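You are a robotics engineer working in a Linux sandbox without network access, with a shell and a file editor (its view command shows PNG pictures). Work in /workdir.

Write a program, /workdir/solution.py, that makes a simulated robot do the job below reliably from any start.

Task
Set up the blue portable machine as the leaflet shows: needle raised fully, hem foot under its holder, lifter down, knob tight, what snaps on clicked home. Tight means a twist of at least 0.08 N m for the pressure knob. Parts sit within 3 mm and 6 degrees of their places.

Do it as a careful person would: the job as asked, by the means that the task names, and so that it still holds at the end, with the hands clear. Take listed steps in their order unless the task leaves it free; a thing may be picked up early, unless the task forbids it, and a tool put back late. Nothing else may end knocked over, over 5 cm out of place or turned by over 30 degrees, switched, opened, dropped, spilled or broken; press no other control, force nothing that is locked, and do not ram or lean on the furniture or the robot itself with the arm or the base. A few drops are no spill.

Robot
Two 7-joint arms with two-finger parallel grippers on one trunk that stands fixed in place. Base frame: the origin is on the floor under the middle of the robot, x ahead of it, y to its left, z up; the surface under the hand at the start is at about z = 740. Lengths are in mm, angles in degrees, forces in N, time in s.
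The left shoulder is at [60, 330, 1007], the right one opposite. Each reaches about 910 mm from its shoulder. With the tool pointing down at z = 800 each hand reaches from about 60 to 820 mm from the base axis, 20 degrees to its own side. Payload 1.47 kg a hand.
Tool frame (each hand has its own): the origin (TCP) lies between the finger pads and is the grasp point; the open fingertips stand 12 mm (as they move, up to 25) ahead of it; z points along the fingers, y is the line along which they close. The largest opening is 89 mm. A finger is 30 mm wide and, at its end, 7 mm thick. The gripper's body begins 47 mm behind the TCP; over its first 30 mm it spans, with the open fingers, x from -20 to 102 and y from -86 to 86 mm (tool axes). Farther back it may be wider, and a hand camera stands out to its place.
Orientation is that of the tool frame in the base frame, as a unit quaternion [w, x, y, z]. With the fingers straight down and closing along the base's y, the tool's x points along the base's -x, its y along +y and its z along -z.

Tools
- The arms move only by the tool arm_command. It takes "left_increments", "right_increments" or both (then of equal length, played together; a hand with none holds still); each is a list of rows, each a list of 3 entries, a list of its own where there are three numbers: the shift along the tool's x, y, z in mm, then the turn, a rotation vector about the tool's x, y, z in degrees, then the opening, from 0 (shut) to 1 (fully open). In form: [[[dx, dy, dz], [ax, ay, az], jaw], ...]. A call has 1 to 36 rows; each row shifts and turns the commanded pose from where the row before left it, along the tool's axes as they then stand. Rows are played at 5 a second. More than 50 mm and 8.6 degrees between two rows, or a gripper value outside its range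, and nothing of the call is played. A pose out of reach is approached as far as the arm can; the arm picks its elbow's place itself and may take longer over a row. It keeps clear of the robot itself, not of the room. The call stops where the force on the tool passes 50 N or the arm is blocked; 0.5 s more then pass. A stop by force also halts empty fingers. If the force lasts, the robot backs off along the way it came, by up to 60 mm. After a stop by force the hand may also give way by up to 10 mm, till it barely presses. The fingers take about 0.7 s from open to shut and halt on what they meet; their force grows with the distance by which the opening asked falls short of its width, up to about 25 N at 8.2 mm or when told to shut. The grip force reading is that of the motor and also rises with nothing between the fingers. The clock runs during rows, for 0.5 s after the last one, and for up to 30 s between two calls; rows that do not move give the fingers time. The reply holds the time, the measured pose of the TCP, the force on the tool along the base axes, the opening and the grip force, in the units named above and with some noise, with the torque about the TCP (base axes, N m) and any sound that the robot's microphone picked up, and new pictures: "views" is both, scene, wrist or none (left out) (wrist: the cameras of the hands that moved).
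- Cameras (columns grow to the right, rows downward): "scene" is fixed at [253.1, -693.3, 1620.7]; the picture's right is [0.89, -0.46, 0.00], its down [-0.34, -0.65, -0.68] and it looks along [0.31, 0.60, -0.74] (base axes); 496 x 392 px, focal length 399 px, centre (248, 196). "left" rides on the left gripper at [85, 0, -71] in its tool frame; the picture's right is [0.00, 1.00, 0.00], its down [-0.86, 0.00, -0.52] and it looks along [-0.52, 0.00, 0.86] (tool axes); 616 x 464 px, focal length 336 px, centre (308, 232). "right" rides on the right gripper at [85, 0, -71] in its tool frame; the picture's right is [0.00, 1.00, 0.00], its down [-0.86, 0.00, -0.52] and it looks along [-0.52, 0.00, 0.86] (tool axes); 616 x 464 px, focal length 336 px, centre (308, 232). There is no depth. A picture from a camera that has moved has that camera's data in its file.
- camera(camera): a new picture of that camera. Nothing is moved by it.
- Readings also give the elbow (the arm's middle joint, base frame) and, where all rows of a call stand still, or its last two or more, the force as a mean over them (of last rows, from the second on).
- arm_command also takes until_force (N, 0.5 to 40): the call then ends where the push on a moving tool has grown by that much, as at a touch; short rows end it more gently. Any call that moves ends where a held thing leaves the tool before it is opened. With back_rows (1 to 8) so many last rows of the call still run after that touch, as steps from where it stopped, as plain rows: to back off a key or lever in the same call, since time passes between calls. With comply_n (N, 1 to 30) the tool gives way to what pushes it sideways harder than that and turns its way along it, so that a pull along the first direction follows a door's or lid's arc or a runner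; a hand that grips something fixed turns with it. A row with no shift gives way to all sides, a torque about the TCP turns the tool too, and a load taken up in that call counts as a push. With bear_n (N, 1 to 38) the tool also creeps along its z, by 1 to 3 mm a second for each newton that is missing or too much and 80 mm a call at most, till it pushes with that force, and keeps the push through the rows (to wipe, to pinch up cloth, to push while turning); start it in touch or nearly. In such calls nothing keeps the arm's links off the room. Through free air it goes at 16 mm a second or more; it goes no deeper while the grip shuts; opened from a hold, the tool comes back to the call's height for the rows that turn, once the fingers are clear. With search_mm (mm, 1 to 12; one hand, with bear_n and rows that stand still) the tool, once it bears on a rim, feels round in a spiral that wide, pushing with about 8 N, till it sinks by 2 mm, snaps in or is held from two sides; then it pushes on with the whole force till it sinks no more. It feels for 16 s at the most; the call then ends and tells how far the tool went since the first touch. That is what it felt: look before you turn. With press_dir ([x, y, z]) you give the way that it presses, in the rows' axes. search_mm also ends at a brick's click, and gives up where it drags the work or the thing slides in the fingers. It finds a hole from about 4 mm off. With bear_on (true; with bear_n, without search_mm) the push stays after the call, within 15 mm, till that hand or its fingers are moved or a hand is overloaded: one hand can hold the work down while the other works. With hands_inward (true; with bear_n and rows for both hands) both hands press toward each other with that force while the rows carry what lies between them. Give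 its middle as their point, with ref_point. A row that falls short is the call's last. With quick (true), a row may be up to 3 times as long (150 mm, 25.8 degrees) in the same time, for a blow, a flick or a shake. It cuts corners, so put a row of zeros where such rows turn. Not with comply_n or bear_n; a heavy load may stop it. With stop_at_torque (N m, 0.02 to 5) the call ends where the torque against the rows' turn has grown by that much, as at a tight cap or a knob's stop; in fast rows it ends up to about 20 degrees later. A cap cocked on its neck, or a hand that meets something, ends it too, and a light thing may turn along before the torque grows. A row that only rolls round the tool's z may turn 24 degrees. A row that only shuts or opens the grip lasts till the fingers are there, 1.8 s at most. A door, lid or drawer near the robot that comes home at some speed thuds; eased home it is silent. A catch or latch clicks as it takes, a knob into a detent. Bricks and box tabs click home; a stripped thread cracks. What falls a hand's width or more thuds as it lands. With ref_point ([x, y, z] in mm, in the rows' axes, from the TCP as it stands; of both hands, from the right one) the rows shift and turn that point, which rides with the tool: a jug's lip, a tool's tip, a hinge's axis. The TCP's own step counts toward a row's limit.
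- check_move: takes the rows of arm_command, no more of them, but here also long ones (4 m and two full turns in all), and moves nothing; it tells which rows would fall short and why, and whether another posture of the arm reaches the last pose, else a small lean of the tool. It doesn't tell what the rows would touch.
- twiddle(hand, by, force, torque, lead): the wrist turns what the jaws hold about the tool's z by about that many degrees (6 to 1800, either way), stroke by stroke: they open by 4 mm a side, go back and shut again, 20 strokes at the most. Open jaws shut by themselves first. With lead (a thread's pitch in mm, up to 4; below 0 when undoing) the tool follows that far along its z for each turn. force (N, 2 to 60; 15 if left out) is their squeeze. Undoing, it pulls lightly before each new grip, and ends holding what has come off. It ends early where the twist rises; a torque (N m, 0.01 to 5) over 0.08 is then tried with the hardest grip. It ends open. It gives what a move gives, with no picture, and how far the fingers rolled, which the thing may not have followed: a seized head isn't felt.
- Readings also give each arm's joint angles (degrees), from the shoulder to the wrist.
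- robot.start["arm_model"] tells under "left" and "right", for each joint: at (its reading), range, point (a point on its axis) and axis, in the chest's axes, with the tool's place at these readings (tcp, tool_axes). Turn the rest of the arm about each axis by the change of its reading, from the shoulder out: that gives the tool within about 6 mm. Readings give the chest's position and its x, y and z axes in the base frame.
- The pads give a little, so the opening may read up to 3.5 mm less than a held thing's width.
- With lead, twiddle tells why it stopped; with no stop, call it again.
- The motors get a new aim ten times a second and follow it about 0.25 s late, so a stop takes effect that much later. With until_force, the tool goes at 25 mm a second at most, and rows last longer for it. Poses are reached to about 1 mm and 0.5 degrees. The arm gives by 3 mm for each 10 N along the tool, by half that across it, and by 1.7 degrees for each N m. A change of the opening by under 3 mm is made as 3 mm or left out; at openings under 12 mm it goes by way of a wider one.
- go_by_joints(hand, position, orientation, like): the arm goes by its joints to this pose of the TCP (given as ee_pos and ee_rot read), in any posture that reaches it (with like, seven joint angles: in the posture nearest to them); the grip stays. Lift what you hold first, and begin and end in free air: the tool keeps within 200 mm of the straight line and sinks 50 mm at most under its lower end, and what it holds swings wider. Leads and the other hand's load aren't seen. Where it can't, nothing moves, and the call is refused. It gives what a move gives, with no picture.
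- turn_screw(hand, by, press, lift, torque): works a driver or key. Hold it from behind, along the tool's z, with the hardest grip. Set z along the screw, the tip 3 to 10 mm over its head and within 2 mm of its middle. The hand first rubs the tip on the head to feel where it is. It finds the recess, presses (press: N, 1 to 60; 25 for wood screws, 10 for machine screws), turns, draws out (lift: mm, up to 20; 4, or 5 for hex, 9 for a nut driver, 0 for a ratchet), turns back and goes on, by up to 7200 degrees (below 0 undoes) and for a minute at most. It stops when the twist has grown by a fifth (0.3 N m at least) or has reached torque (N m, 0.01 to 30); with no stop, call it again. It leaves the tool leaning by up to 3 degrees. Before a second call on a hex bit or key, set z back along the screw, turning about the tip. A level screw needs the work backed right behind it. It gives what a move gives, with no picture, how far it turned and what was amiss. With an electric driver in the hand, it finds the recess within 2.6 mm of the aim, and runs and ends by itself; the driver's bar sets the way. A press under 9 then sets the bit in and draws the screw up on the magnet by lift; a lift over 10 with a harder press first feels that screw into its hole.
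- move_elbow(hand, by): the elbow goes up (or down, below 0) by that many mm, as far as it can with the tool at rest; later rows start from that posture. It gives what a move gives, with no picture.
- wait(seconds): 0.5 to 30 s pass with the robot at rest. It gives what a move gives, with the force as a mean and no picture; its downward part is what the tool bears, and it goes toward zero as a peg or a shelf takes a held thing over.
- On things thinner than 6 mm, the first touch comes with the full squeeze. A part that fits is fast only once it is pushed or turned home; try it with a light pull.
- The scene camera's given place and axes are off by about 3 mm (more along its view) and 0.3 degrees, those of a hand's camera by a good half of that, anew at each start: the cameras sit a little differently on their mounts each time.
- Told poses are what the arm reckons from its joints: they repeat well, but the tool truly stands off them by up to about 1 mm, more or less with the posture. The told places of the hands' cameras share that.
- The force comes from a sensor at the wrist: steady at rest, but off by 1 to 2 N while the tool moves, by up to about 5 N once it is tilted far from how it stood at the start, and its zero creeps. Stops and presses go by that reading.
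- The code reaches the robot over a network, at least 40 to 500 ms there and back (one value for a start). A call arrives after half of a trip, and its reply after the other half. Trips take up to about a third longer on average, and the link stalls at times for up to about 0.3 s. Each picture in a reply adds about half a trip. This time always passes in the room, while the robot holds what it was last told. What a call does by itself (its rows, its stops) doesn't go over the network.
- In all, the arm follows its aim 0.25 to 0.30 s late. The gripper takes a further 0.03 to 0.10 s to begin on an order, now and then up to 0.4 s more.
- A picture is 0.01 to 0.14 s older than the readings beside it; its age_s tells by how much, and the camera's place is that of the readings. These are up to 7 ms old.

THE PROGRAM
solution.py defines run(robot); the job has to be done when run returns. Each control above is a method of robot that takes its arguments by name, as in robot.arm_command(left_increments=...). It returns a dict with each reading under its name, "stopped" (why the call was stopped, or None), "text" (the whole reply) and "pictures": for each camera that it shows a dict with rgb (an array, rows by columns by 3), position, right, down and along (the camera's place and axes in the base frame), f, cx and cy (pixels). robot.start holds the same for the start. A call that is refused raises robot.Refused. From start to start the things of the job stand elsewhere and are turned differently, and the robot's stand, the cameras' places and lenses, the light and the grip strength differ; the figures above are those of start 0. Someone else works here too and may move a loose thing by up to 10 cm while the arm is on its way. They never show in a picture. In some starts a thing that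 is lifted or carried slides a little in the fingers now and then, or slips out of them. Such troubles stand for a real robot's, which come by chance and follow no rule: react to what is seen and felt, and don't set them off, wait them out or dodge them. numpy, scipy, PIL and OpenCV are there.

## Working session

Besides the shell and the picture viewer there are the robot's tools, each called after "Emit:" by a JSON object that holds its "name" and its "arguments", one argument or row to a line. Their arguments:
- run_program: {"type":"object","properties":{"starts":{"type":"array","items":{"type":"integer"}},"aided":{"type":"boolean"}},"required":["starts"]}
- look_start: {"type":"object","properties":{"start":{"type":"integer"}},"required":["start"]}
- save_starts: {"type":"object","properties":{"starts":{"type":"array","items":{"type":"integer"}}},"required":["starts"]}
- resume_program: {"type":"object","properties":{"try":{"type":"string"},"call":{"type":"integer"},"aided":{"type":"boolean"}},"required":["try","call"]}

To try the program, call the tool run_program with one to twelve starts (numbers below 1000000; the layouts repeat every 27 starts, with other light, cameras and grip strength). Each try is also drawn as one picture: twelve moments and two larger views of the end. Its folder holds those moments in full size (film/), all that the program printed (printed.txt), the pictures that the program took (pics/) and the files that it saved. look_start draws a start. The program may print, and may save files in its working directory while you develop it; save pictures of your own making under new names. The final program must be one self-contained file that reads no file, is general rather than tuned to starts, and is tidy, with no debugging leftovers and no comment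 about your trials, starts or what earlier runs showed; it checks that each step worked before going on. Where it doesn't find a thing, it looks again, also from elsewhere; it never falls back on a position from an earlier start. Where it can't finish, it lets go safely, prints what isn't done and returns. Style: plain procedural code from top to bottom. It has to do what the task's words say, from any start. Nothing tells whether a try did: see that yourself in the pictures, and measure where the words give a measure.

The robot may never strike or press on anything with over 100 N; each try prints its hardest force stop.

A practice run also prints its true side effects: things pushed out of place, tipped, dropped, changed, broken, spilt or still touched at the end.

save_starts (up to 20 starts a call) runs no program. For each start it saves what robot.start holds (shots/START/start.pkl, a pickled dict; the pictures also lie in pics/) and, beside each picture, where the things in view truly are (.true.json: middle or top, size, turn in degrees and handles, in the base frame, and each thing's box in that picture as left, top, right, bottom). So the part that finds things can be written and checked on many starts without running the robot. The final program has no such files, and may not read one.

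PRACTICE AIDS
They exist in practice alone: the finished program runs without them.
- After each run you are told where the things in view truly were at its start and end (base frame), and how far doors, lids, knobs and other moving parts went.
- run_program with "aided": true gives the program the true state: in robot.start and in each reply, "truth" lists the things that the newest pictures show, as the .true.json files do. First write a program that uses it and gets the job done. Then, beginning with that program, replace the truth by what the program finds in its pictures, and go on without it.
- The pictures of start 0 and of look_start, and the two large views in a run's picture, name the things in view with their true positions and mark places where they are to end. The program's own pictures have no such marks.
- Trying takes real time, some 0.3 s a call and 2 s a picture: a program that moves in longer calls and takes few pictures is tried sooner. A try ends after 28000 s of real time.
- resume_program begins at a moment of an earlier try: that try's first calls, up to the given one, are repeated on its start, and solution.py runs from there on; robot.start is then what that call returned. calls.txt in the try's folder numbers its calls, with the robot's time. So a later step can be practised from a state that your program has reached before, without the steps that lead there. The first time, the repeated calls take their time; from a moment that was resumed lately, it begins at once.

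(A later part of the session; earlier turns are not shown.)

View /workdir/tmp/o.png

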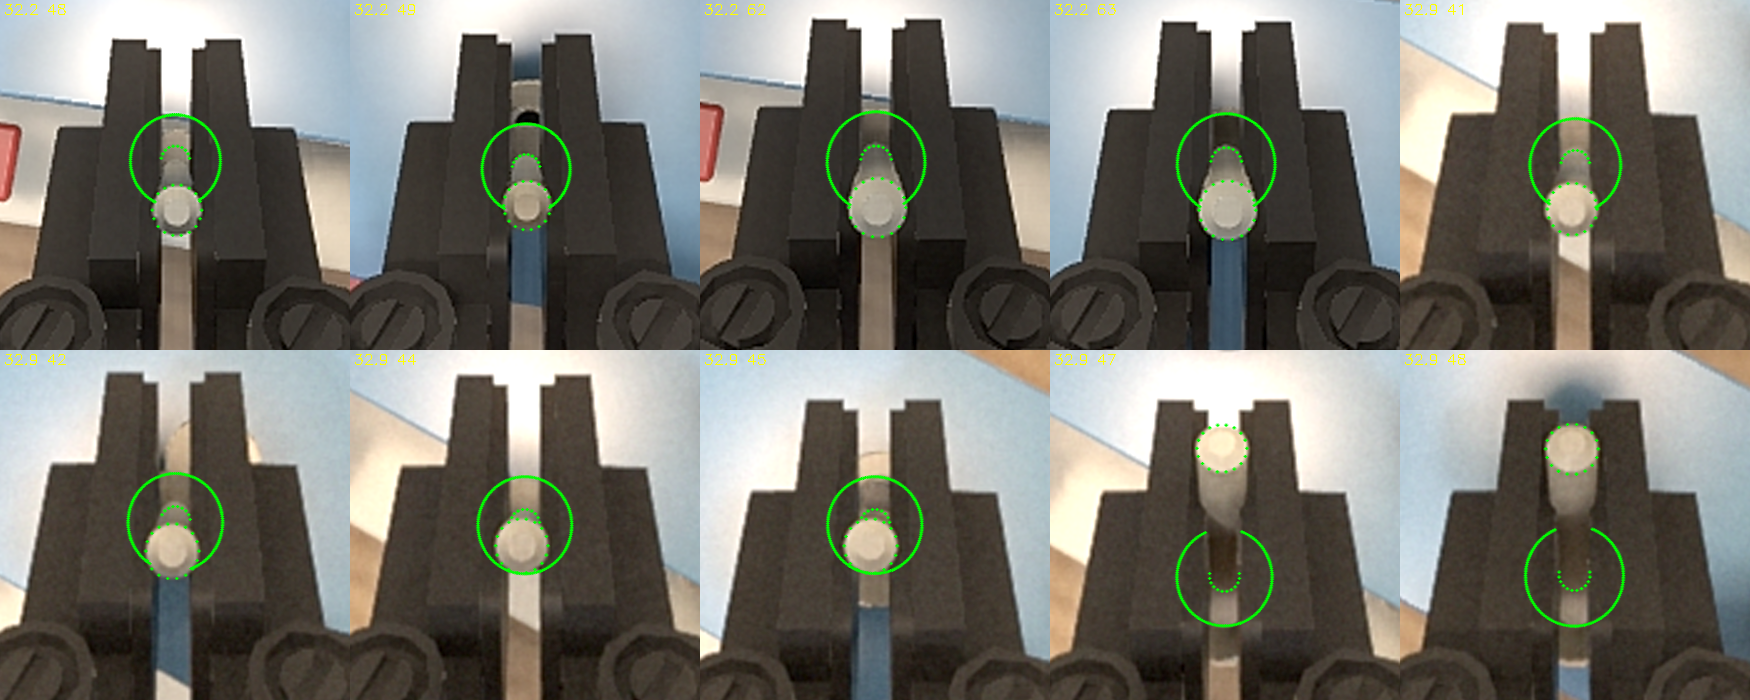

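```bash
cd /workdir; ls; wc -l src/*; cat src/j_grip.py
```

```text
aik.py
aik_body.py
build.py
calib.py
dev.py
dv.py
e1.py
e2.py
e3.py
fing.py
fitl.py
g4.py
geo.py
kin.py
lay.py
lg.py
lib0.py
mm.py
mont.py
mont2.py
mt.py
pics
pl.py
rs.py
runs
shots
sm.py
solution.py
src
start0
t1.py
tmp
x1.py
x2.py
x3.py
x4.py
x5.py
x6.py
x7.py
x8.py
xlib.py
   82 src/a_base.py
  143 src/b_arm.py
  104 src/c_edges.py
  318 src/d_move.py
   39 src/e_world.py
   71 src/f_camera.py
   64 src/g_parts.py
  193 src/h_find.py
  127 src/i_look.py
  190 src/j_grip.py
  260 src/k_place.py
   86 src/l_controls.py
  100 src/m_job.py
 1777 total


# ---------------------------------------------------------------- taking things up

def corner_at(point, R, width):
    """The tool's pose, with these axes, that has the lower corners of the fingers on both sides of a point."""
    return pose(point - R @ vec(-15, 0, tip_depth(width)), R)


def hold(width, height, lean, x=0.0, y=0.0, yaw=0, skews=(0,), cost=0):
    """A grip in a part's frame, with the fingers' lower corner at this height on both sides of (x, y).

    The jaws may come askew by the given angles, and turn the part as they shut."""
    corner = vec(-0.5 - 15 * max(0, 1 - lean / 25), 0, height)
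    G = flat(x, y, 0, yaw) @ corner_at(corner, aim(0, lean), width)
    return dict(G=G, width=width, height=height, centre=vec(x, y, 0), skews=skews, cost=cost)


def grip_way(kind, P, grip):
    """The poses from which a part at P is looked at, looked at again and gripped."""
    T, height = P @ grip['G'], PARTS[kind]['size'][2]
    above = shifted(T, (height - grip['height'] + 12) * Z)
    first = view_pose(P[:3, 3] + height * Z - 20 * ahead(T), 160 + radius(kind), T[:3, :3])
    return [shifted(first, max(0, above[2, 3] + 10 - first[2, 3]) * Z), above, T]


def grip_options(thing, hand, grip, cost):
    kind, P, options = thing['kind'], thing['T'], []
    straight = bearing(hand, P[:3, 3]) - yaw_of(P)
    for skew in straight + np.arange(-105, 106, 15) if kind in ROUND else grip['skews']:
        first, above, T = grip_way(kind, swung(P, at(P, grip['centre']), Z, skew), grip)
        awkward = 0.4 * abs(skew - straight) if kind in ROUND else 3 * abs(skew)
        width = min(WIDEST, grip['width'] + 12 + (kind not in ROUND) * 0.5 * abs(skew))
        for start, more in ((first, 0), (shifted(above, 45 * Z), 120)):
            options.append(dict(hand=hand, way=[start, above, T], width=width, cost=cost + grip['cost'] + awkward + more,
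                                thing=thing, grip=grip, skew=skew))
    return options


def holding(hand):
    held = S[hand]['held']
    if held and not held['width'] - 4.5 < S[hand]['width'] < held['width'] + 4:
        S[hand]['held'] = None
    return bool(S[hand]['held'])


def take(step, plan):
    """From the plan's first pose, look at the thing, grip it and lift it."""
    hand, thing, grip, kind = plan['hand'], plan['thing'], plan['grip'], step['kind']
    jaws(hand, WIDEST)
    first = look(hand)
    seen = [t for t in notice(first, [kind], thing['T'][:3, 3], 130) if t['kind'] == kind and apart(t['T'], thing['T']) < 12]
    if not seen:
        S['things'] = [t for t in S['things'] if t is not thing]
        raise Trouble('the %s is not where it was seen' % step['name'])
    if thread_of(seen[0]) != step.get('thread', thread_of(seen[0])):
        raise Trouble('this %s has other thread' % kind)
    P = seen[0]['T'] = locate([first], kind, seen[0]['T'])[0]
    if kind in ROUND:
        P = flat(*P[:3, 3], yaw_of(thing['T']))
    elif abs(wrap(yaw_of(P) - yaw_of(thing['T']))) > 12 or P[:3, 2] @ thing['T'][:3, 2] < 0.99:
        raise Trouble('the %s lies otherwise than it seemed' % step['name'])
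    S[hand]['jaw'] = plan['width']
    go(hand, grip_way(kind, swung(P, at(P, grip['centre']), Z, plan['skew']), grip)[1], rest=2)
    Q, share = locate([first, look(hand)], kind, P)
    if share < 0.5 or apart(P, Q) > 3:
        raise Trouble('the %s does not stay where it was seen' % step['name'])
    Q = swung(Q, at(Q, grip['centre']), Z, plan['skew'])
    T = shifted(Q @ grip['G'], max(0, TABLE + 1 - Q[2, 3] - grip['height']) * Z)
    G, above = inv(Q) @ T, shifted(T, (here(hand)[2, 3] - T[2, 3]) * Z)
    go(hand, above)
    if feel(hand, T, 6, step=5) and here(hand)[2, 3] > T[2, 3] + 2:
        go(hand, above)
        raise Trouble('the fingers met something on their way to the %s' % step['name'])
    if kind == 'foot' and feel(hand, shifted(T, -3 * Z), 3, step=1.5):
        T = shifted(T, (here(hand)[2, 3] + grip['height'] - T[2, 3]) * Z)
    settle(hand, T)
    jaws(hand, 0)
    S[hand]['held'] = dict(kind=kind, G=G, width=grip['width'], grip=grip, thing=seen[0])
    if not holding(hand):
        jaws(hand, plan['width'])
        go(hand, above)
        raise Trouble('the jaws did not shut on the %s' % step['name'])
    S['things'] = [t for t in S['things'] if t is not seen[0]]
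    lift(hand, 20, step=5)
    lift(hand, 25)


def measure_held(hand, pic):
    """Find how the part truly sits in the fingers, where it may have slid or tipped; gives the picture with the part masked."""
    if not holding(hand):
        raise Trouble('the part has left the fingers')
    held = S[hand]['held']
    kind, P, bare = held['kind'], pic['tool'] @ inv(held['G']), dict(pic, hidden=0 * pic['hidden'])
    shape = {**PARTS[kind], **PARTS[kind].get('held', {})}
    points = at(P, shape['edges'][:, :3])
    x, y, _ = at(inv(pic['tool']), points).T
    shape['edges'] = shape['edges'][shows(pic, points) | (x > 17) | (np.abs(y) < S[hand]['width'] / 2 - 0.7)]
    aside, roll, twist = dict(foot=(0.01, 0.4, 0.01), cover=(0.8, 1.5, 1.5), extension=(0.8, 0.4, 1.5)).get(kind, (0.8, 0.4, 0.01))
    Q, share = fit_part([bare], shape, P, (1.5, aside, 0.8, roll, 0.4, twist), (5, 3, 2, 1.5))
    if share < 0.7:
        pinch = held['grip']['centre'] + (held['grip']['height'] + 8) * Z
        tipped = [swung(P, at(P, pinch), pic['tool'][:3, 1], tilt) for tilt in range(-24, 25, 2)]
        guesses = [shifted(T, a * ahead(pic['tool']) + z * Z) for T in tipped for a in np.arange(-6, 6.1, 0.5) for z in range(-18, 4, 2)]
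        edges = edges_seen(shape, P, bare)
        support = edge_support(bare, np.array([placed(G, edges) for G in guesses]), 1.2)
        fits = [fit_part([bare], shape, guesses[k], (1.5, aside, 2, roll, 2, twist), (3, 2, 1.5)) for k in np.argsort(-support)[:12]]
        wide = max(fits, key=lambda fit: fit[1] - 0.004 * np.linalg.norm(rotvec(P[:3, :3].T @ fit[0][:3, :3])))
        Q, share = wide if wide[1] > max(0.6, share + 0.2) else (Q, share)
    held.update(G=inv(Q) @ pic['tool'], unsure=share < 0.4)
    S['share'] = share
    return masked(pic, Q, shape['boxes'])


def let_go(hand, rise):
    jaws(hand, S[hand]['held']['width'] + 7)
    S[hand]['held'] = None
    lift(hand, rise, step=8)


def bare_spots(pic, reach):
    """Places in front of the machine where the picture shows nothing but table within reach."""
    pic = in_the_open(pic)
    disc = np.vstack([ring(r, 0)[:, :3] for r in np.arange(5, reach + 1, 8)])
    spots = [at(S['machine'], (x, y, 0)) for x in range(-100, -260, -30) for y in range(-240, 280, 40)]
    return [p for p in spots if shows(pic, p + disc).mean() > 0.9 and coloured(pic, p + disc, 'wood') > 0.8
            and np.mean(likeness(sample(pic['tone'], project(pic, p + disc)), 'wood')[shows(pic, p + disc)] < 0.2) < 0.01]


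def set_down(hand, regrips=()):
    """Put the held part on the bare table, so that it can be taken with one of the regrips (hand and grip) if any are given."""
    held = S[hand]['held']
    kind, options = held['kind'], []
    lean = np.degrees(np.arccos(-held['G'][2, 2]))

    def askew(arm, T):
        return abs(wrap(np.degrees(np.arctan2(*ahead(T)[1::-1])) - bearing(arm, T[:3, 3])))

    def test(option):
        thing = dict(kind=kind, T=option['P'])
        plan = choose([o for arm, grip in regrips for o in grip_options(thing, arm, grip, 0)])
        return not regrips or (plan is not None and plan['cost'] < 250)

    for y in (30, -150, 200):
        pic = look_at(at(S['machine'], (-170 - 3 * (lean - 31), y, 0)), 380, (lean,), (hand,))
        for spot in bare_spots(measure_held(hand, pic), radius(kind) + 22):
            for P in [flat(*spot, yaw) for yaw in range(0, 360, 20)]:
                T = P @ held['G']
                costs = [askew(arm, P @ grip['G']) * (kind not in ROUND) + 0.3 * abs(np.linalg.norm((spot - SHOULDER[arm])[:2]) - 520)
                         for arm, grip in regrips]
                if askew(hand, T) < 110 or lean < 20:
                    options.append(dict(hand=hand, way=[shifted(T, 40 * Z), T], width=held['width'] + 7, cost=1.5 * min(costs, default=0), P=P, test=test))
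        if choose(options):
            break
    plan = begin_at(options, 'a bare place on the table')
    measure_held(hand, look(hand))
    T = plan['P'] @ held['G']
    go(hand, shifted(T, 8 * Z))
    feel(hand, shifted(T, -3 * Z), 4)
    P = here(hand) @ inv(held['G'])
    let_go(hand, PARTS[kind]['size'][2] + 15)
    S['things'].append({**held['thing'], 'T': flat(*P[:2, 3], TABLE, yaw_of(P))})


def fetch(step):
    """Take the step's part in a grip with which it can be put in place, by way of the table if need be; gives the hand."""
    onward = {}
    for hand in HANDS:
        for k, grip in enumerate(step['holds']):
            plan = choose(seat_options(step, hand, grip), False)
            onward[hand, k] = 0.5 * plan['cost'] if plan else None
    final = [(hand, step['holds'][k]) for (hand, k), cost in onward.items() if cost is not None]
    if not final:
        survey(-120, 0, 250)
        raise Trouble('the way to the place of the %s is not clear' % step['name'])
    for _ in range(4):
        for hand in filter(holding, HANDS):
            if any(hand == arm and S[hand]['held']['grip'] is grip for arm, grip in final):
                return hand
            set_down(hand, final)
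        options = []
        for thing in seek(step):
            doubt = 150 * max(0, 0.8 - thing['score'])
            for (hand, k), cost in onward.items():
                options += grip_options(thing, hand, step['holds'][k], doubt + (400 if cost is None else cost))
            for hand in HANDS:
                for grip in step['other_holds']:
                    options += grip_options(thing, hand, grip, doubt + 400)
        take(step, begin_at(options, 'the ' + step['name']))
    raise Trouble('the %s cannot be gripped as it has to be' % step['name'])
```

```bash
cd /workdir; cat src/d_move.py
```

```text
# ---------------------------------------------------------------- moving

def note(reply):
    for hand in HANDS:
        if hand + '_ee_pos' in reply:
            w, x, y, z = reply[hand + '_ee_rot']
            S[hand].update(T=pose(reply[hand + '_ee_pos'], Rotation.from_quat([x, y, z, w]).as_matrix()),
                           joints=np.array(reply[hand + '_joint angles'], float),
                           force=np.array(reply[hand + '_ft_force'], float),
                           torque=np.array(reply[hand + '_ft_torque'], float),
                           width=float(reply[hand + '_grip_width']))
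    sounds = ' '.join(reply['text'].split('heard:')[1:])
    S['clicks'] += any(word in sounds for word in ('click', 'snap', 'pop'))
    return reply


def here(hand):
    return S[hand]['T']


def other(hand):
    return HANDS[hand == 'left']


def play(hand, rows, **options):
    """Play rows of shift and turn with the opening that the hand was last told."""
    rows = [[list(map(float, r[:3])), list(map(float, r[3:])), float(S[hand]['jaw'] / WIDEST)] for r in rows]
    for k in range(0, len(rows), 36):
        reply = note(S['robot'].arm_command(**{hand + '_increments': rows[k:k + 36]}, **options))
        if reply['stopped']:
            break
    return reply


def glide(hand, *way, step=20.0, degrees=6.0, rest=0, **options):
    """Take the tool straight through these poses; step is the length of a row."""
    rows, last = [], here(hand)
    for T in way:
        for P in between(last, T, step, degrees):
            D, last = inv(last) @ P, P
            rows.append(np.r_[D[:3, 3], rotvec(D[:3, :3])])
    return play(hand, rows + [np.zeros(6)] * rest, **options)


def upset(stopped):
    """The trouble that a stop in free air means."""
    return Trouble(stopped) if 'held thing' in stopped else Moved(stopped)


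def go(hand, *way, **options):
    """Glide through free air."""
    stopped = glide(hand, *way, **options)['stopped']
    if not stopped and np.linalg.norm(here(hand)[:3, 3] - way[-1][:3, 3]) > 3:
        stopped = glide(hand, way[-1], step=8, rest=1)['stopped']
    if stopped:
        raise upset(stopped)


def settle(hand, T):
    """Bring the tool to T within a few tenths of a millimetre."""
    for _ in range(3):
        D = inv(here(hand)) @ T
        miss = np.r_[D[:3, 3], rotvec(D[:3, :3])]
        if np.abs(miss).max() < 0.3:
            return
        if np.abs(miss).max() > 2:
            go(hand, T, step=8, rest=1)
        else:
            play(hand, [0.6 * miss, np.zeros(6)])


def feel(hand, T, force, step=3.0):
    """Glide to T or until the push has grown by the force, and end without pushing; tells whether it has."""
    stopped = glide(hand, T, step=step, degrees=3, until_force=force)['stopped']
    if stopped and 'force on the tool' not in stopped:
        raise Trouble(stopped)
    short = here(hand)[:3, 3] - T[:3, 3]
    if not stopped and np.linalg.norm(short) > 2:
        glide(hand, shifted(here(hand), short), step=8)
    return bool(stopped)


def feel_round(hand):
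    """Bear on a rim and feel round for the way in, then ease off."""
    down = (-Z @ here(hand)[:3, :3]).tolist()
    play(hand, [np.zeros(6)] * 6, bear_n=10, press_dir=down, search_mm=4)
    play(hand, [np.zeros(6)] * 5, bear_n=1, press_dir=down)


def lift(hand, by, step=12.0):
    go(hand, shifted(here(hand), by * Z), step=step)


def jaws(hand, width):
    S[hand]['jaw'] = min(width, WIDEST)
    play(hand, [np.zeros(6)] * 2)
    return S[hand]['width']


# ---------------------------------------------------------------- planning

def load_balls(hand):
    """What the hand holds, as balls in the tool's frame."""
    held = S[hand]['held']
    if not held:
        return []
    x, y, z = PARTS[held['kind']]['size']
    r = min(x, y, max(z / 2, 7))
    spread = [np.linspace(r - half, half - r, int(half / r + 0.9)) if half > r else [0] for half in (x, y, z / 2)]
    centres = at(inv(held['G']), [(a, b, c + z / 2) for a in spread[0] for b in spread[1] for c in spread[2]])
    return np.c_[centres, np.full(len(centres), r * 1.15)]


def clearances(hand, joints, blocks, width, load=()):
    """For rows of joint angles, the arm's balls and each one's distance from the blocks and from the other arm at rest."""
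    centres, radii = arm_balls(hand, joints, width, load)
    theirs, their_radii = arm_balls(other(hand), S[other(hand)]['rest'], WIDEST)
    away = np.linalg.norm(centres[:, :, None] - theirs[0, FINGERS::2], axis=-1) - their_radii[FINGERS::2]
    return centres, np.minimum(gaps(centres, radii, blocks), away.min(2) - radii - 30)


def hand_room(way, width, blocks, fingers):
    """The least distance of the hand from the blocks at these poses; with fingers, of those too, leaving out table and trays."""
    balls = hand_balls(width)
    centres = np.array([at(T, balls[:, :3]) for T in way])
    room = gaps(centres[:, FINGERS:], balls[FINGERS:, 3], blocks).min()
    return min(room, 3 + gaps(centres[:, :FINGERS], balls[:FINGERS, 3], blocks[1 + len(S['trays']):]).min()) if fingers else room


def way_strain(hand, joints, way, blocks):
    """For rows of joint angles at the first pose of a way, how awkward its worst point is."""
    worst = 0
    for T in [way[0]] + [P for A, B in zip(way, way[1:]) for P in between(A, B, 50, 20)]:
        joints, miss = follow(hand, joints, T)
        gap = clearances(hand, joints, blocks, 0)[1][:, -ARM:].min(1)
        worst = np.maximum(worst, strain(hand, joints) + NEVER * ((miss > 1.5) | (gap < 0)) + 1.5 * np.maximum(0, 35 - gap))
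    return worst


def best_posture(hand, way, blocks):
    """The posture at the first pose from which the arm best follows the others, and how awkward that is."""
    start = postures(hand, way[0])
    if not len(start):
        return None, np.inf
    cost = strain(hand, start) + 0.04 * np.abs(start - S[hand]['joints']).sum(1)
    cost += 0.15 * max(0, -way[-1][1, 3] * np.sign(SHOULDER[hand][1]))
    cost += 3 * np.maximum(0, 10 - clearances(hand, start, blocks, 0)[1][:, -ARM:].min(1))
    keep = np.argsort(cost)[:90:2]
    cost = 0.5 * cost[keep] + way_strain(hand, start[keep], way, blocks)
    return start[keep][cost.argmin()], cost.min()


def choose(options, fingers=True):
    """The best of the options with its posture, or None if none will do.

    Each is a dict with hand, way, width and cost, and maybe the thing that it reaches for and a last test."""
    best, blocks = None, {}
    queue = [(option['cost'], k, False) for k, option in enumerate(options)]
    heapq.heapify(queue)
    while queue and queue[0][0] < (best['cost'] - 15 if best else NEVER):
        cost, k, has_room = heapq.heappop(queue)
        option = options[k]
        hand, way, thing = option['hand'], option['way'], option.get('thing')
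        if id(thing) not in blocks:
            blocks[id(thing)] = obstacles(thing)
        if has_room:
            joints, more = best_posture(hand, way, blocks[id(thing)])
            if cost + more < (best['cost'] if best else NEVER) and option.get('test', lambda option: True)(option):
                best = dict(option, joints=joints, cost=cost + more)
        else:
            room = hand_room(way, option['width'], blocks[id(thing)], fingers)
            room = min(room, hand_room(way[:1], WIDEST, blocks[id(thing)], True)) if thing else room
            heapq.heappush(queue, (cost + 5 * max(0, 15 - room) + NEVER * (room < 2), k, True))
    return best


def stepping_stones(hand, joints):
    """Postures above and behind this one."""
    T, out = tool_pose(hand, joints), []
    inward = unit((SHOULDER[hand] - T[:3, 3]) * (1, 1, 0))
    for up, back in ((40, 0), (40, 90), (90, 0), (150, 60), (260, 60), (1120 - T[2, 3], 0), (1130 - T[2, 3], 170)):
        q = joints[None]
        for P in between(T, shifted(T, up * Z + back * inward), 40, 15):
            q, miss = follow(hand, q, P)
        if miss[0] < 2:
            out.append(q[0])
    return out


def bow(hand, a, b):
    """How far a point ahead of the tool strays from a straight line when the joints go evenly from a to b."""
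    arm = links(hand, np.linspace(a, b, 13))
    points = arm['p'] + 80 * arm['R'][:, :, 2]
    return np.linalg.norm(points - np.linspace(points[0], points[-1], 13), axis=1).max()


def find_route(hand, goal, barred):
    """Postures that lead to the goal with the arm clear all the way, without the barred legs; None if there are none."""
    blocks, width, load, now = obstacles(), S[hand]['width'], load_balls(hand), S[hand]['joints']
    ends, room = clearances(hand, np.array([now, goal]), blocks, width, load)

    def clear(a, b):
        if any(min(np.abs(np.r_[a, b] - leg).max(), np.abs(np.r_[b, a] - leg).max()) < 3 for leg in barred):
            return False
        joints = np.linspace(a, b, int(np.abs(b - a).max() / 2) + 3)
        if bow(hand, a, b) > 300:
            return False
        centres, gap = clearances(hand, joints, blocks, width, load)
        need = np.min([room[k] - 3 + 0.08 * np.linalg.norm(centres - ends[k], axis=-1) for k in (0, 1)], 0)
        return bool(np.all(gap > np.minimum(need, 25)))

    if clear(now, goal):
        return [goal]
    rng, home = np.random.default_rng(len(barred)), S[hand]['rest']
    trees = [[now]], [[goal]]
    hints = [stepping_stones(hand, q) + [home] for q in (now, goal)]
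    for n in range(2000):
        near, far = trees[n % 2], trees[1 - n % 2]
        base = near[rng.integers(len(near))][-1]
        q = base + rng.normal(size=7) * rng.choice([2, 6, 20]) + rng.uniform(0, 0.3) ** 2 * 3 * (home - base)
        q = hints[n % 2].pop(0) if hints[n % 2] else q
        path = min(near, key=lambda path: np.linalg.norm(path[-1] - q))
        if strain(hand, q[None])[0] < NEVER and clear(path[-1], q):
            near.append(path + [q])
            for rest in sorted(far, key=lambda path: np.linalg.norm(path[-1] - q))[:2]:
                if clear(q, rest[-1]):
                    stones, route = (near[-1] + rest[::-1])[::1 - 2 * (n % 2)], []
                    while len(stones) > 1:
                        stones = stones[next(k for k in range(len(stones) - 1, 0, -1) if k == 1 or clear(stones[0], stones[k])):]
                        route.append(stones[0])
                    return route
    return None


def take_leg(hand, goal):
    """Go evenly by the joints to a posture; tells whether the arm got there.

    With a load the robot takes only ways that are nearly straight, so the leg is cut into short ones,
    and the tool is led along those that it will not take."""
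    start = S[hand]['joints']
    stray, swing = (25, 45) if S[hand]['held'] else (120, 360)
    stops = np.linspace(start, goal, int(max(np.sqrt(bow(hand, start, goal) / stray), np.abs(goal - start).max() / swing)) + 2)
    for last, joints in zip(stops, stops[1:]):
        T = tool_pose(hand, joints)
        x, y, z, w = Rotation.from_matrix(T[:3, :3]).as_quat()
        try:
            reply = note(S['robot'].go_by_joints(hand=hand, position=T[:3, 3].tolist(), orientation=[w, x, y, z], like=joints.tolist()))
            if reply['stopped']:
                raise upset(reply['stopped'])
        except S['robot'].Refused:
            if not S[hand]['held']:
                return False
            go(hand, *[tool_pose(hand, q) for q in np.linspace(last, joints, 4)[1:]], rest=1)
        arm, wanted = links(hand, S[hand]['joints']), links(hand, joints)
        if np.linalg.norm(arm['elbow'] - wanted['elbow']) > 90 or np.linalg.norm(arm['p'] - wanted['p']) > 10:
            return False
    return True


def travel(hand, goal):
    """Go to a posture by a clear route; tells whether that worked."""
    barred, S[hand]['way'] = [], None
    for _ in range(4):
        route = find_route(hand, goal, barred)
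        if route is None:
            break
        for joints in route:
            start = S[hand]['joints']
            if not take_leg(hand, joints):
                barred += [np.r_[start, joints], np.r_[S[hand]['joints'], joints]]
                break
        else:
            return True
    return False


def park(hand):
    if np.abs(S[hand]['joints'] - S[hand]['rest']).max() > 15 and not travel(hand, S[hand]['rest']):
        raise Trouble('the %s arm does not get back to its rest' % hand)


def ready(plan):
    """Whether the tool is at the plan's first pose, in a posture that is about as good as the planned one."""
    hand, way = plan['hand'], plan['way']
    now, planned = way_strain(hand, np.array([S[hand]['joints'], plan['joints']]), way, obstacles(plan.get('thing')))
    return np.all(np.abs(here(hand) - way[0]) < (0.05, 0.05, 0.05, 10)) and now < planned + 120


def begin_at(options, what, fingers=True):
    """Go to the first pose of the best option that the robot will go to, and give that option."""
    for _ in range(4):
        plan = choose(options, fingers)
        if plan is None:
            break
        hand, first = plan['hand'], plan['way'][0]
        park(other(hand))
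        if not ready(plan):
            travel(hand, plan['joints'])
        if ready(plan):
            S[hand]['way'] = plan['way']
            return plan
        options = [o for o in options if o['hand'] != hand or np.any(np.abs(o['way'][0] - first) > (0.2, 0.2, 0.2, 30))]
    raise Trouble('no arm reaches ' + what)


def back_out(hand):
    """Leave the last place of work by the way on which the tool came."""
    way = S[hand]['way']
    S[hand]['way'] = None
    if way and len(way) > 1 and np.linalg.norm(here(hand)[:3, 3] - way[0][:3, 3]) > 10:
        if not S[hand]['held'] and S[hand]['jaw'] == 0 and S[hand]['width'] > 2:
            jaws(hand, S[hand]['width'] + 10)
        if feel(hand, way[1], 10, step=5) and S[hand]['held']:
            jaws(hand, S[hand]['width'] + 7)
            S[hand]['held'] = None
            feel(hand, way[1], 10, step=5)
        feel(hand, way[0], 10, step=5)
```

```bash
cd /workdir; cat src/k_place.py
```

```text
# ---------------------------------------------------------------- putting parts in place

def seat_way(step, T):
    """The poses from which the tool looks at a seat, stands over it, and is at it."""
    above = shifted(T, step['rise'] * Z)
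    return [shifted(above, step['up'] * Z - step['back'] * ahead(T)), above, T]


def seat_options(step, hand, grip):
    seat, options = S['machine'] @ step['seat'] @ flat(0, step['slide'], 0), []
    straight = bearing(hand, seat[:3, 3]) - yaw_of(seat)
    for yaw in straight + np.arange(-60, 61, 10) if step['free'] else [0]:
        T = seat @ flat(0, 0, 0, yaw) @ grip['G']
        way = seat_way(step, T) + [swung(T, seat[:3, 3], Z, a) for a in step['swings']]
        options.append(dict(hand=hand, way=way, width=grip['width'] + 7, yaw=yaw, cost=0.4 * abs(yaw - straight) * step['free']))
    return options


def line_up(hand, step):
    """Bring the held part near its seat and measure both in one picture; gives the part's pose when it is there."""
    plan = begin_at(seat_options(step, hand, S[hand]['held']), 'the place of the ' + step['name'], False)
    find_marks(measure_held(hand, look(hand)), step['seat'][:3, 3])
    step.update(plan=plan, held=S[hand]['held'], clicks=S['clicks'])
    return S['machine'] @ step['seat'] @ flat(0, step['slide'], 0, plan['yaw'])


def height_over(hand, P):
    """How high the held part is over the pose P."""
    return (here(hand) @ inv(S[hand]['held']['G']))[2, 3] - P[2, 3]


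def push_home(hand, T, direction, force):
    """Push along a direction with this force, going no farther beyond T than the arm gives under it."""
    feel(hand, shifted(here(hand), ((T[:3, 3] - here(hand)[:3, 3]) @ direction + 3 + 0.5 * force) * direction), force, step=1.5)


def put_on(hand, step):
    """Lower the held part to its seat, feeling for the way in if it lands on a rim; push it home and leave it there."""
    P, held = line_up(hand, step), S[hand]['held']
    go(hand, shifted(P @ held['G'], step['rise'] * Z), rest=1)
    measure_held(hand, look(hand))
    T = P @ held['G']
    go(hand, shifted(T, (step['entry'] + 3) * Z), step=8, rest=1)
    settle(hand, shifted(T, (step['entry'] + 3) * Z))
    S['placed'] = [(step['kind'], step['seat'] @ flat(0, step['slide'], 0))]
    for tries_left in (2, 1, 0):
        feel(hand, shifted(here(hand), (-step['past'] - height_over(hand, P)) * Z), 6)
        if height_over(hand, P) < step['stuck']:
            break
        if not tries_left:
            raise Trouble('the %s does not go in' % step['name'])
        feel_round(hand)
    if step['push']:
        push_home(hand, T, -Z, step['push'])
    let_go(hand, step['rise'] - height_over(hand, P))
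    go(hand, seat_way(step, T)[0])


def look_at_seat(step):
    """Gives the hand that left a part at its seat, and its picture of that place."""
    hand = step['plan']['hand']
    options = [o for o in seat_options(step, hand, step['held']) if abs(o['yaw'] - step['plan']['yaw']) < 6]
    begin_at(options, 'the place of the ' + step['name'], False)
    if S[hand]['jaw'] < step['held']['width']:
        jaws(hand, WIDEST)
    return hand, masked(look(hand), S['machine'], BODY[:int(step['seat'][2, 3] < 100)])


def inspect(step):
    """Look at a part that was left at its seat; gives the hand that did, and the part's pose in the seat's frame."""
    hand, pic = look_at_seat(step)
    kind, seat = step['kind'], S['machine'] @ step['seat']
    spread = (1, 1.5, 2, 1, 1, 0.01 if kind in ROUND else 3)
    guesses = {(0, 0), (0, step['stuck'] / 2), (0, step['stuck']), (step['slide'] / 2, 0), (step['slide'], 0)}
    fits = [fit_part([pic], PARTS[kind], seat @ flat(0, y, z), spread, (6, 4, 2.5, 1.5)) for y, z in guesses]
    Q, share = max(fits, key=lambda fit: fit[1] - 0.02 * abs(fit[0][2, 3] - seat[2, 3]))
    if share < 0.4:
        S['placed'] = []
        raise Trouble('the %s does not show in its place' % step['name'])
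    S['placed'] = [(kind, inv(S['machine']) @ Q)]
    return hand, inv(seat) @ Q


def note_fitted(step, D):
    """Accept a part whose pose in its seat's frame is D, if that is near enough."""
    if np.linalg.norm(D[:2, 3]) > 2.5 or abs(D[2, 3]) > 3.5 or (step['kind'] not in ROUND and abs(yaw_of(D)) > 5):
        raise Trouble('the %s is not quite in its place' % step['name'])
    S['fitted'].append((step['kind'], step['seat'] @ flat(D[0, 3], D[1, 3], 0)))
    S['placed'] = []


def press_on(hand, step, force):
    """Press with the fingertips on the part at its seat."""
    gap, height = step['press']
    way = seat_way(step, corner_at(at(S['machine'] @ step['seat'], (0, 0, height - 1)), here(hand)[:3, :3], gap))
    S[hand]['jaw'], S[hand]['way'] = gap, way
    go(hand, way[0], way[1], step=12)
    feel(hand, way[2], 5, step=5)
    push_home(hand, way[2], -Z, force)
    go(hand, way[1], step=8)
    S[hand]['jaw'] = step['held']['width'] + 7
    go(hand, seat_way(step, S['machine'] @ step['seat'] @ flat(0, 0, 0, step['plan']['yaw']) @ step['held']['G'])[0])


def see_home(step):
    """Check a part at its seat, and press on it if it stands high or has not clicked as it should."""
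    hand, D = inspect(step)
    for force in (28, 36):
        silent = step['snaps'] and S['clicks'] == step['clicks']
        if step['press'] and (silent or D[2, 3] > 3) and np.linalg.norm(D[:2, 3]) < 4:
            press_on(hand, step, force if step['snaps'] else 10)
            hand, D = inspect(step)
    if step['snaps'] and S['clicks'] == step['clicks']:
        raise Trouble('the %s does not click' % step['name'])
    note_fitted(step, D)


def wrench(hand):
    """Force and torque on the tool, in its own axes."""
    return np.array([S[hand]['force'], S[hand]['torque']]) @ here(hand)[:3, :3]


def twist_on(hand, centre, idle):
    """The twist about the upright through centre that resists a clockwise turn; idle is the wrench of the open hand."""
    force, torque = (wrench(hand) - idle) @ here(hand)[:3, :3].T
    return (torque + np.cross(here(hand)[:3, 3] - centre, force) / 1000)[2]


def tighten(step):
    """Turn the knob on its stud, stroke by stroke, till two strokes in a row find it tight."""
    hand, D = inspect(step)
    half, width, grip = step['swings'][0], step['held']['width'], step['held']['grip']
    P = S['machine'] @ step['seat'] @ flat(0, 0, 0, step['plan']['yaw'])
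    middle, centre, high = P @ grip['G'], P[:3, 3], np.clip(D[2, 3], 2, 8)
    way, angle, tight = seat_way(step, middle), 0, 0

    def arc_to(end):
        return [shifted(swung(middle, centre, Z, a), high * Z) for a in np.linspace(angle, end, int(abs(end - angle) / 8) + 2)[1:]]

    S[hand]['jaw'] = width + 8
    go(hand, way[1], step=12)
    if feel(hand, shifted(middle, high * Z), 6):
        raise Trouble('the fingers met something on their way to the knob')
    for _ in range(45):
        go(hand, *arc_to(half), degrees=8.5, rest=2)
        angle, idle = half, wrench(hand)
        if abs(jaws(hand, 0) - width) > 4:
            raise Trouble('the knob is not between the fingers')
        held_back = glide(hand, *arc_to(-half), degrees=8.5, stop_at_torque=0.13)['stopped']
        for _ in range(5 if held_back else 0):
            glide(hand, swung(here(hand), centre, Z, -2), rest=3)
            if twist_on(hand, centre, idle) > 0.15:
                break
        tight = tight + 1 if held_back and twist_on(hand, centre, idle) > 0.12 else 0
        angle = wrap(yaw_of(here(hand) @ inv(middle)))
        high = max(2, high - (half - angle) / 450)
        jaws(hand, width + 8)
        if tight == 2:
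            break
    lift(hand, step['rise'] - high, step=8)
    go(hand, way[1], way[0])
    if tight < 2:
        raise Trouble('the knob does not get tight')
    note_fitted(step, inspect(step)[1])


def push_along(step):
    """Push the extension along its rail with the side of the left fingers till it is flush with the bed."""
    _, D = inspect(step)
    for force in (5, 8):
        if D[1, 3] < 1.5:
            break
        M, options = S['machine'], []
        side, left = at(M @ step['seat'], (10, 28.5, 16)), M[:3, 1]
        for lean in (0, 15, 30):
            for tilt in (20, 30, 40):
                T = corner_at(side, M[:3, :3] @ turn(X, -tilt) @ aim(0, lean), 0)
                clear = shifted(T, (D[1, 3] + 20) * left)
                options.append(dict(hand='left', way=[shifted(clear, 70 * Z), clear], T=T, width=0, cost=lean + abs(tilt - 30)))
        plan = begin_at(options, 'the side of the extension', False)
        jaws('left', 0)
        go('left', plan['way'][1], step=12)
        feel('left', plan['T'], force, step=2)
        go('left', *plan['way'][::-1], step=12)
        _, D = inspect(step)
    note_fitted(step, D)


def reach_under(hand, T):
    """Slide the fingers along the needle plate to T, under the machine's head."""
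    forward = S['machine'][:3, 0]
    go(hand, shifted(T, -12 * forward), step=8, rest=1)
    settle(hand, shifted(T, -12 * forward))
    feel(hand, T, 3, step=1.5)
    if (T[:3, 3] - here(hand)[:3, 3]) @ forward > 2:
        raise Trouble('something is in the way under the holder')


def leave_foot(hand, step):
    jaws(hand, step['held']['width'] + 4)
    S[hand]['held'] = None
    T, forward, way = here(hand), S['machine'][:3, 0], S[hand]['way']
    go(hand, shifted(T, 3 * Z - 3 * forward), shifted(T, 4 * Z - 15 * forward), way[1], step=5)
    go(hand, way[0])


def before_holder(hand, step):
    """Go to where the tool waits before the holder; gives its pose at the seat, which has the foot's heel a little raised."""
    seat, G = S['machine'] @ step['seat'], step['held']['G']
    S[hand]['way'] = [here(hand), shifted(seat @ G, 7 * Z - 32 * seat[:3, 0])]
    go(hand, S[hand]['way'][1], rest=1)
    if S[hand]['held']:
        find_marks(measure_held(hand, look(hand)), step['seat'][:3, 3])
    return S['machine'] @ step['seat'] @ pose(2.5 * Z, turn(Y, -5)) @ step['held']['G']


def slip_under(hand, step):
    """Slide the foot, toe to the front, along the needle plate till it is under its holder, and leave it there."""
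    line_up(hand, step)
    reach_under(hand, before_holder(hand, step))
    S['placed'] = [('foot', step['seat'])]
    feel(hand, shifted(here(hand), -1.5 * Z), 3, step=1.5)
    leave_foot(hand, step)


def slots_bare(pic):
    """Whether both feed slots show dark all along, as they do when no foot lies on them."""
    def shade(y):
        return sample(pic['tone'], project(pic, at(S['machine'], line((34, y, BED), (61, y, BED), 27)[:, :3])))[:, 2]

    return all(np.mean(np.min([shade(s * y) for y in (5.4, 5.9, 6.4)], 0) < shade(s * 12.5) - 0.5) > 0.8 for s in (1, -1))


def foot_offset(pic, seat):
    """The foot's pose in its seat's frame. It mirrors its surroundings, so its whole outline is sought on a grid."""
    grid = np.array([(x, y, 0, yaw) for x in np.arange(-10, 4.1, 0.5) for y in np.arange(-5, 5.1, 0.5) for yaw in range(-12, 13, 2)])
    support = edge_support(pic, np.array([placed(seat @ flat(*g), PARTS['foot']['edges']) for g in grid]), 0.7)
    best = np.argmax(support - np.abs(grid) @ (0.015, 0.005, 0, 0.012))
    if support[best] < 0.3 or slots_bare(pic):
        S['placed'] = []
        raise Trouble('the foot does not show in its place')
    return flat(*grid[best])


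def set_straight(step):
    """Check the foot under its holder; while it lies off, pinch it where it lies and slide it to its place."""
    for tries_left in (2, 1, 0):
        hand, pic = look_at_seat(step)
        D = foot_offset(pic, S['machine'] @ step['seat'])
        if not tries_left or (abs(D[0, 3]) < 2.4 and abs(D[1, 3]) < 1.4 and abs(yaw_of(D)) < 5):
            break
        S[hand]['jaw'] = step['held']['width'] + 7
        T = shifted(before_holder(hand, step), -1.5 * Z)
        reach_under(hand, shifted(T, S['machine'][:3, :3] @ (min(D[0, 3], 0), D[1, 3] / 2, 0)))
        if abs(jaws(hand, 0) - step['held']['width']) < 3:
            feel(hand, T, 3, step=1.5)
        leave_foot(hand, step)
    note_fitted(step, D)
```

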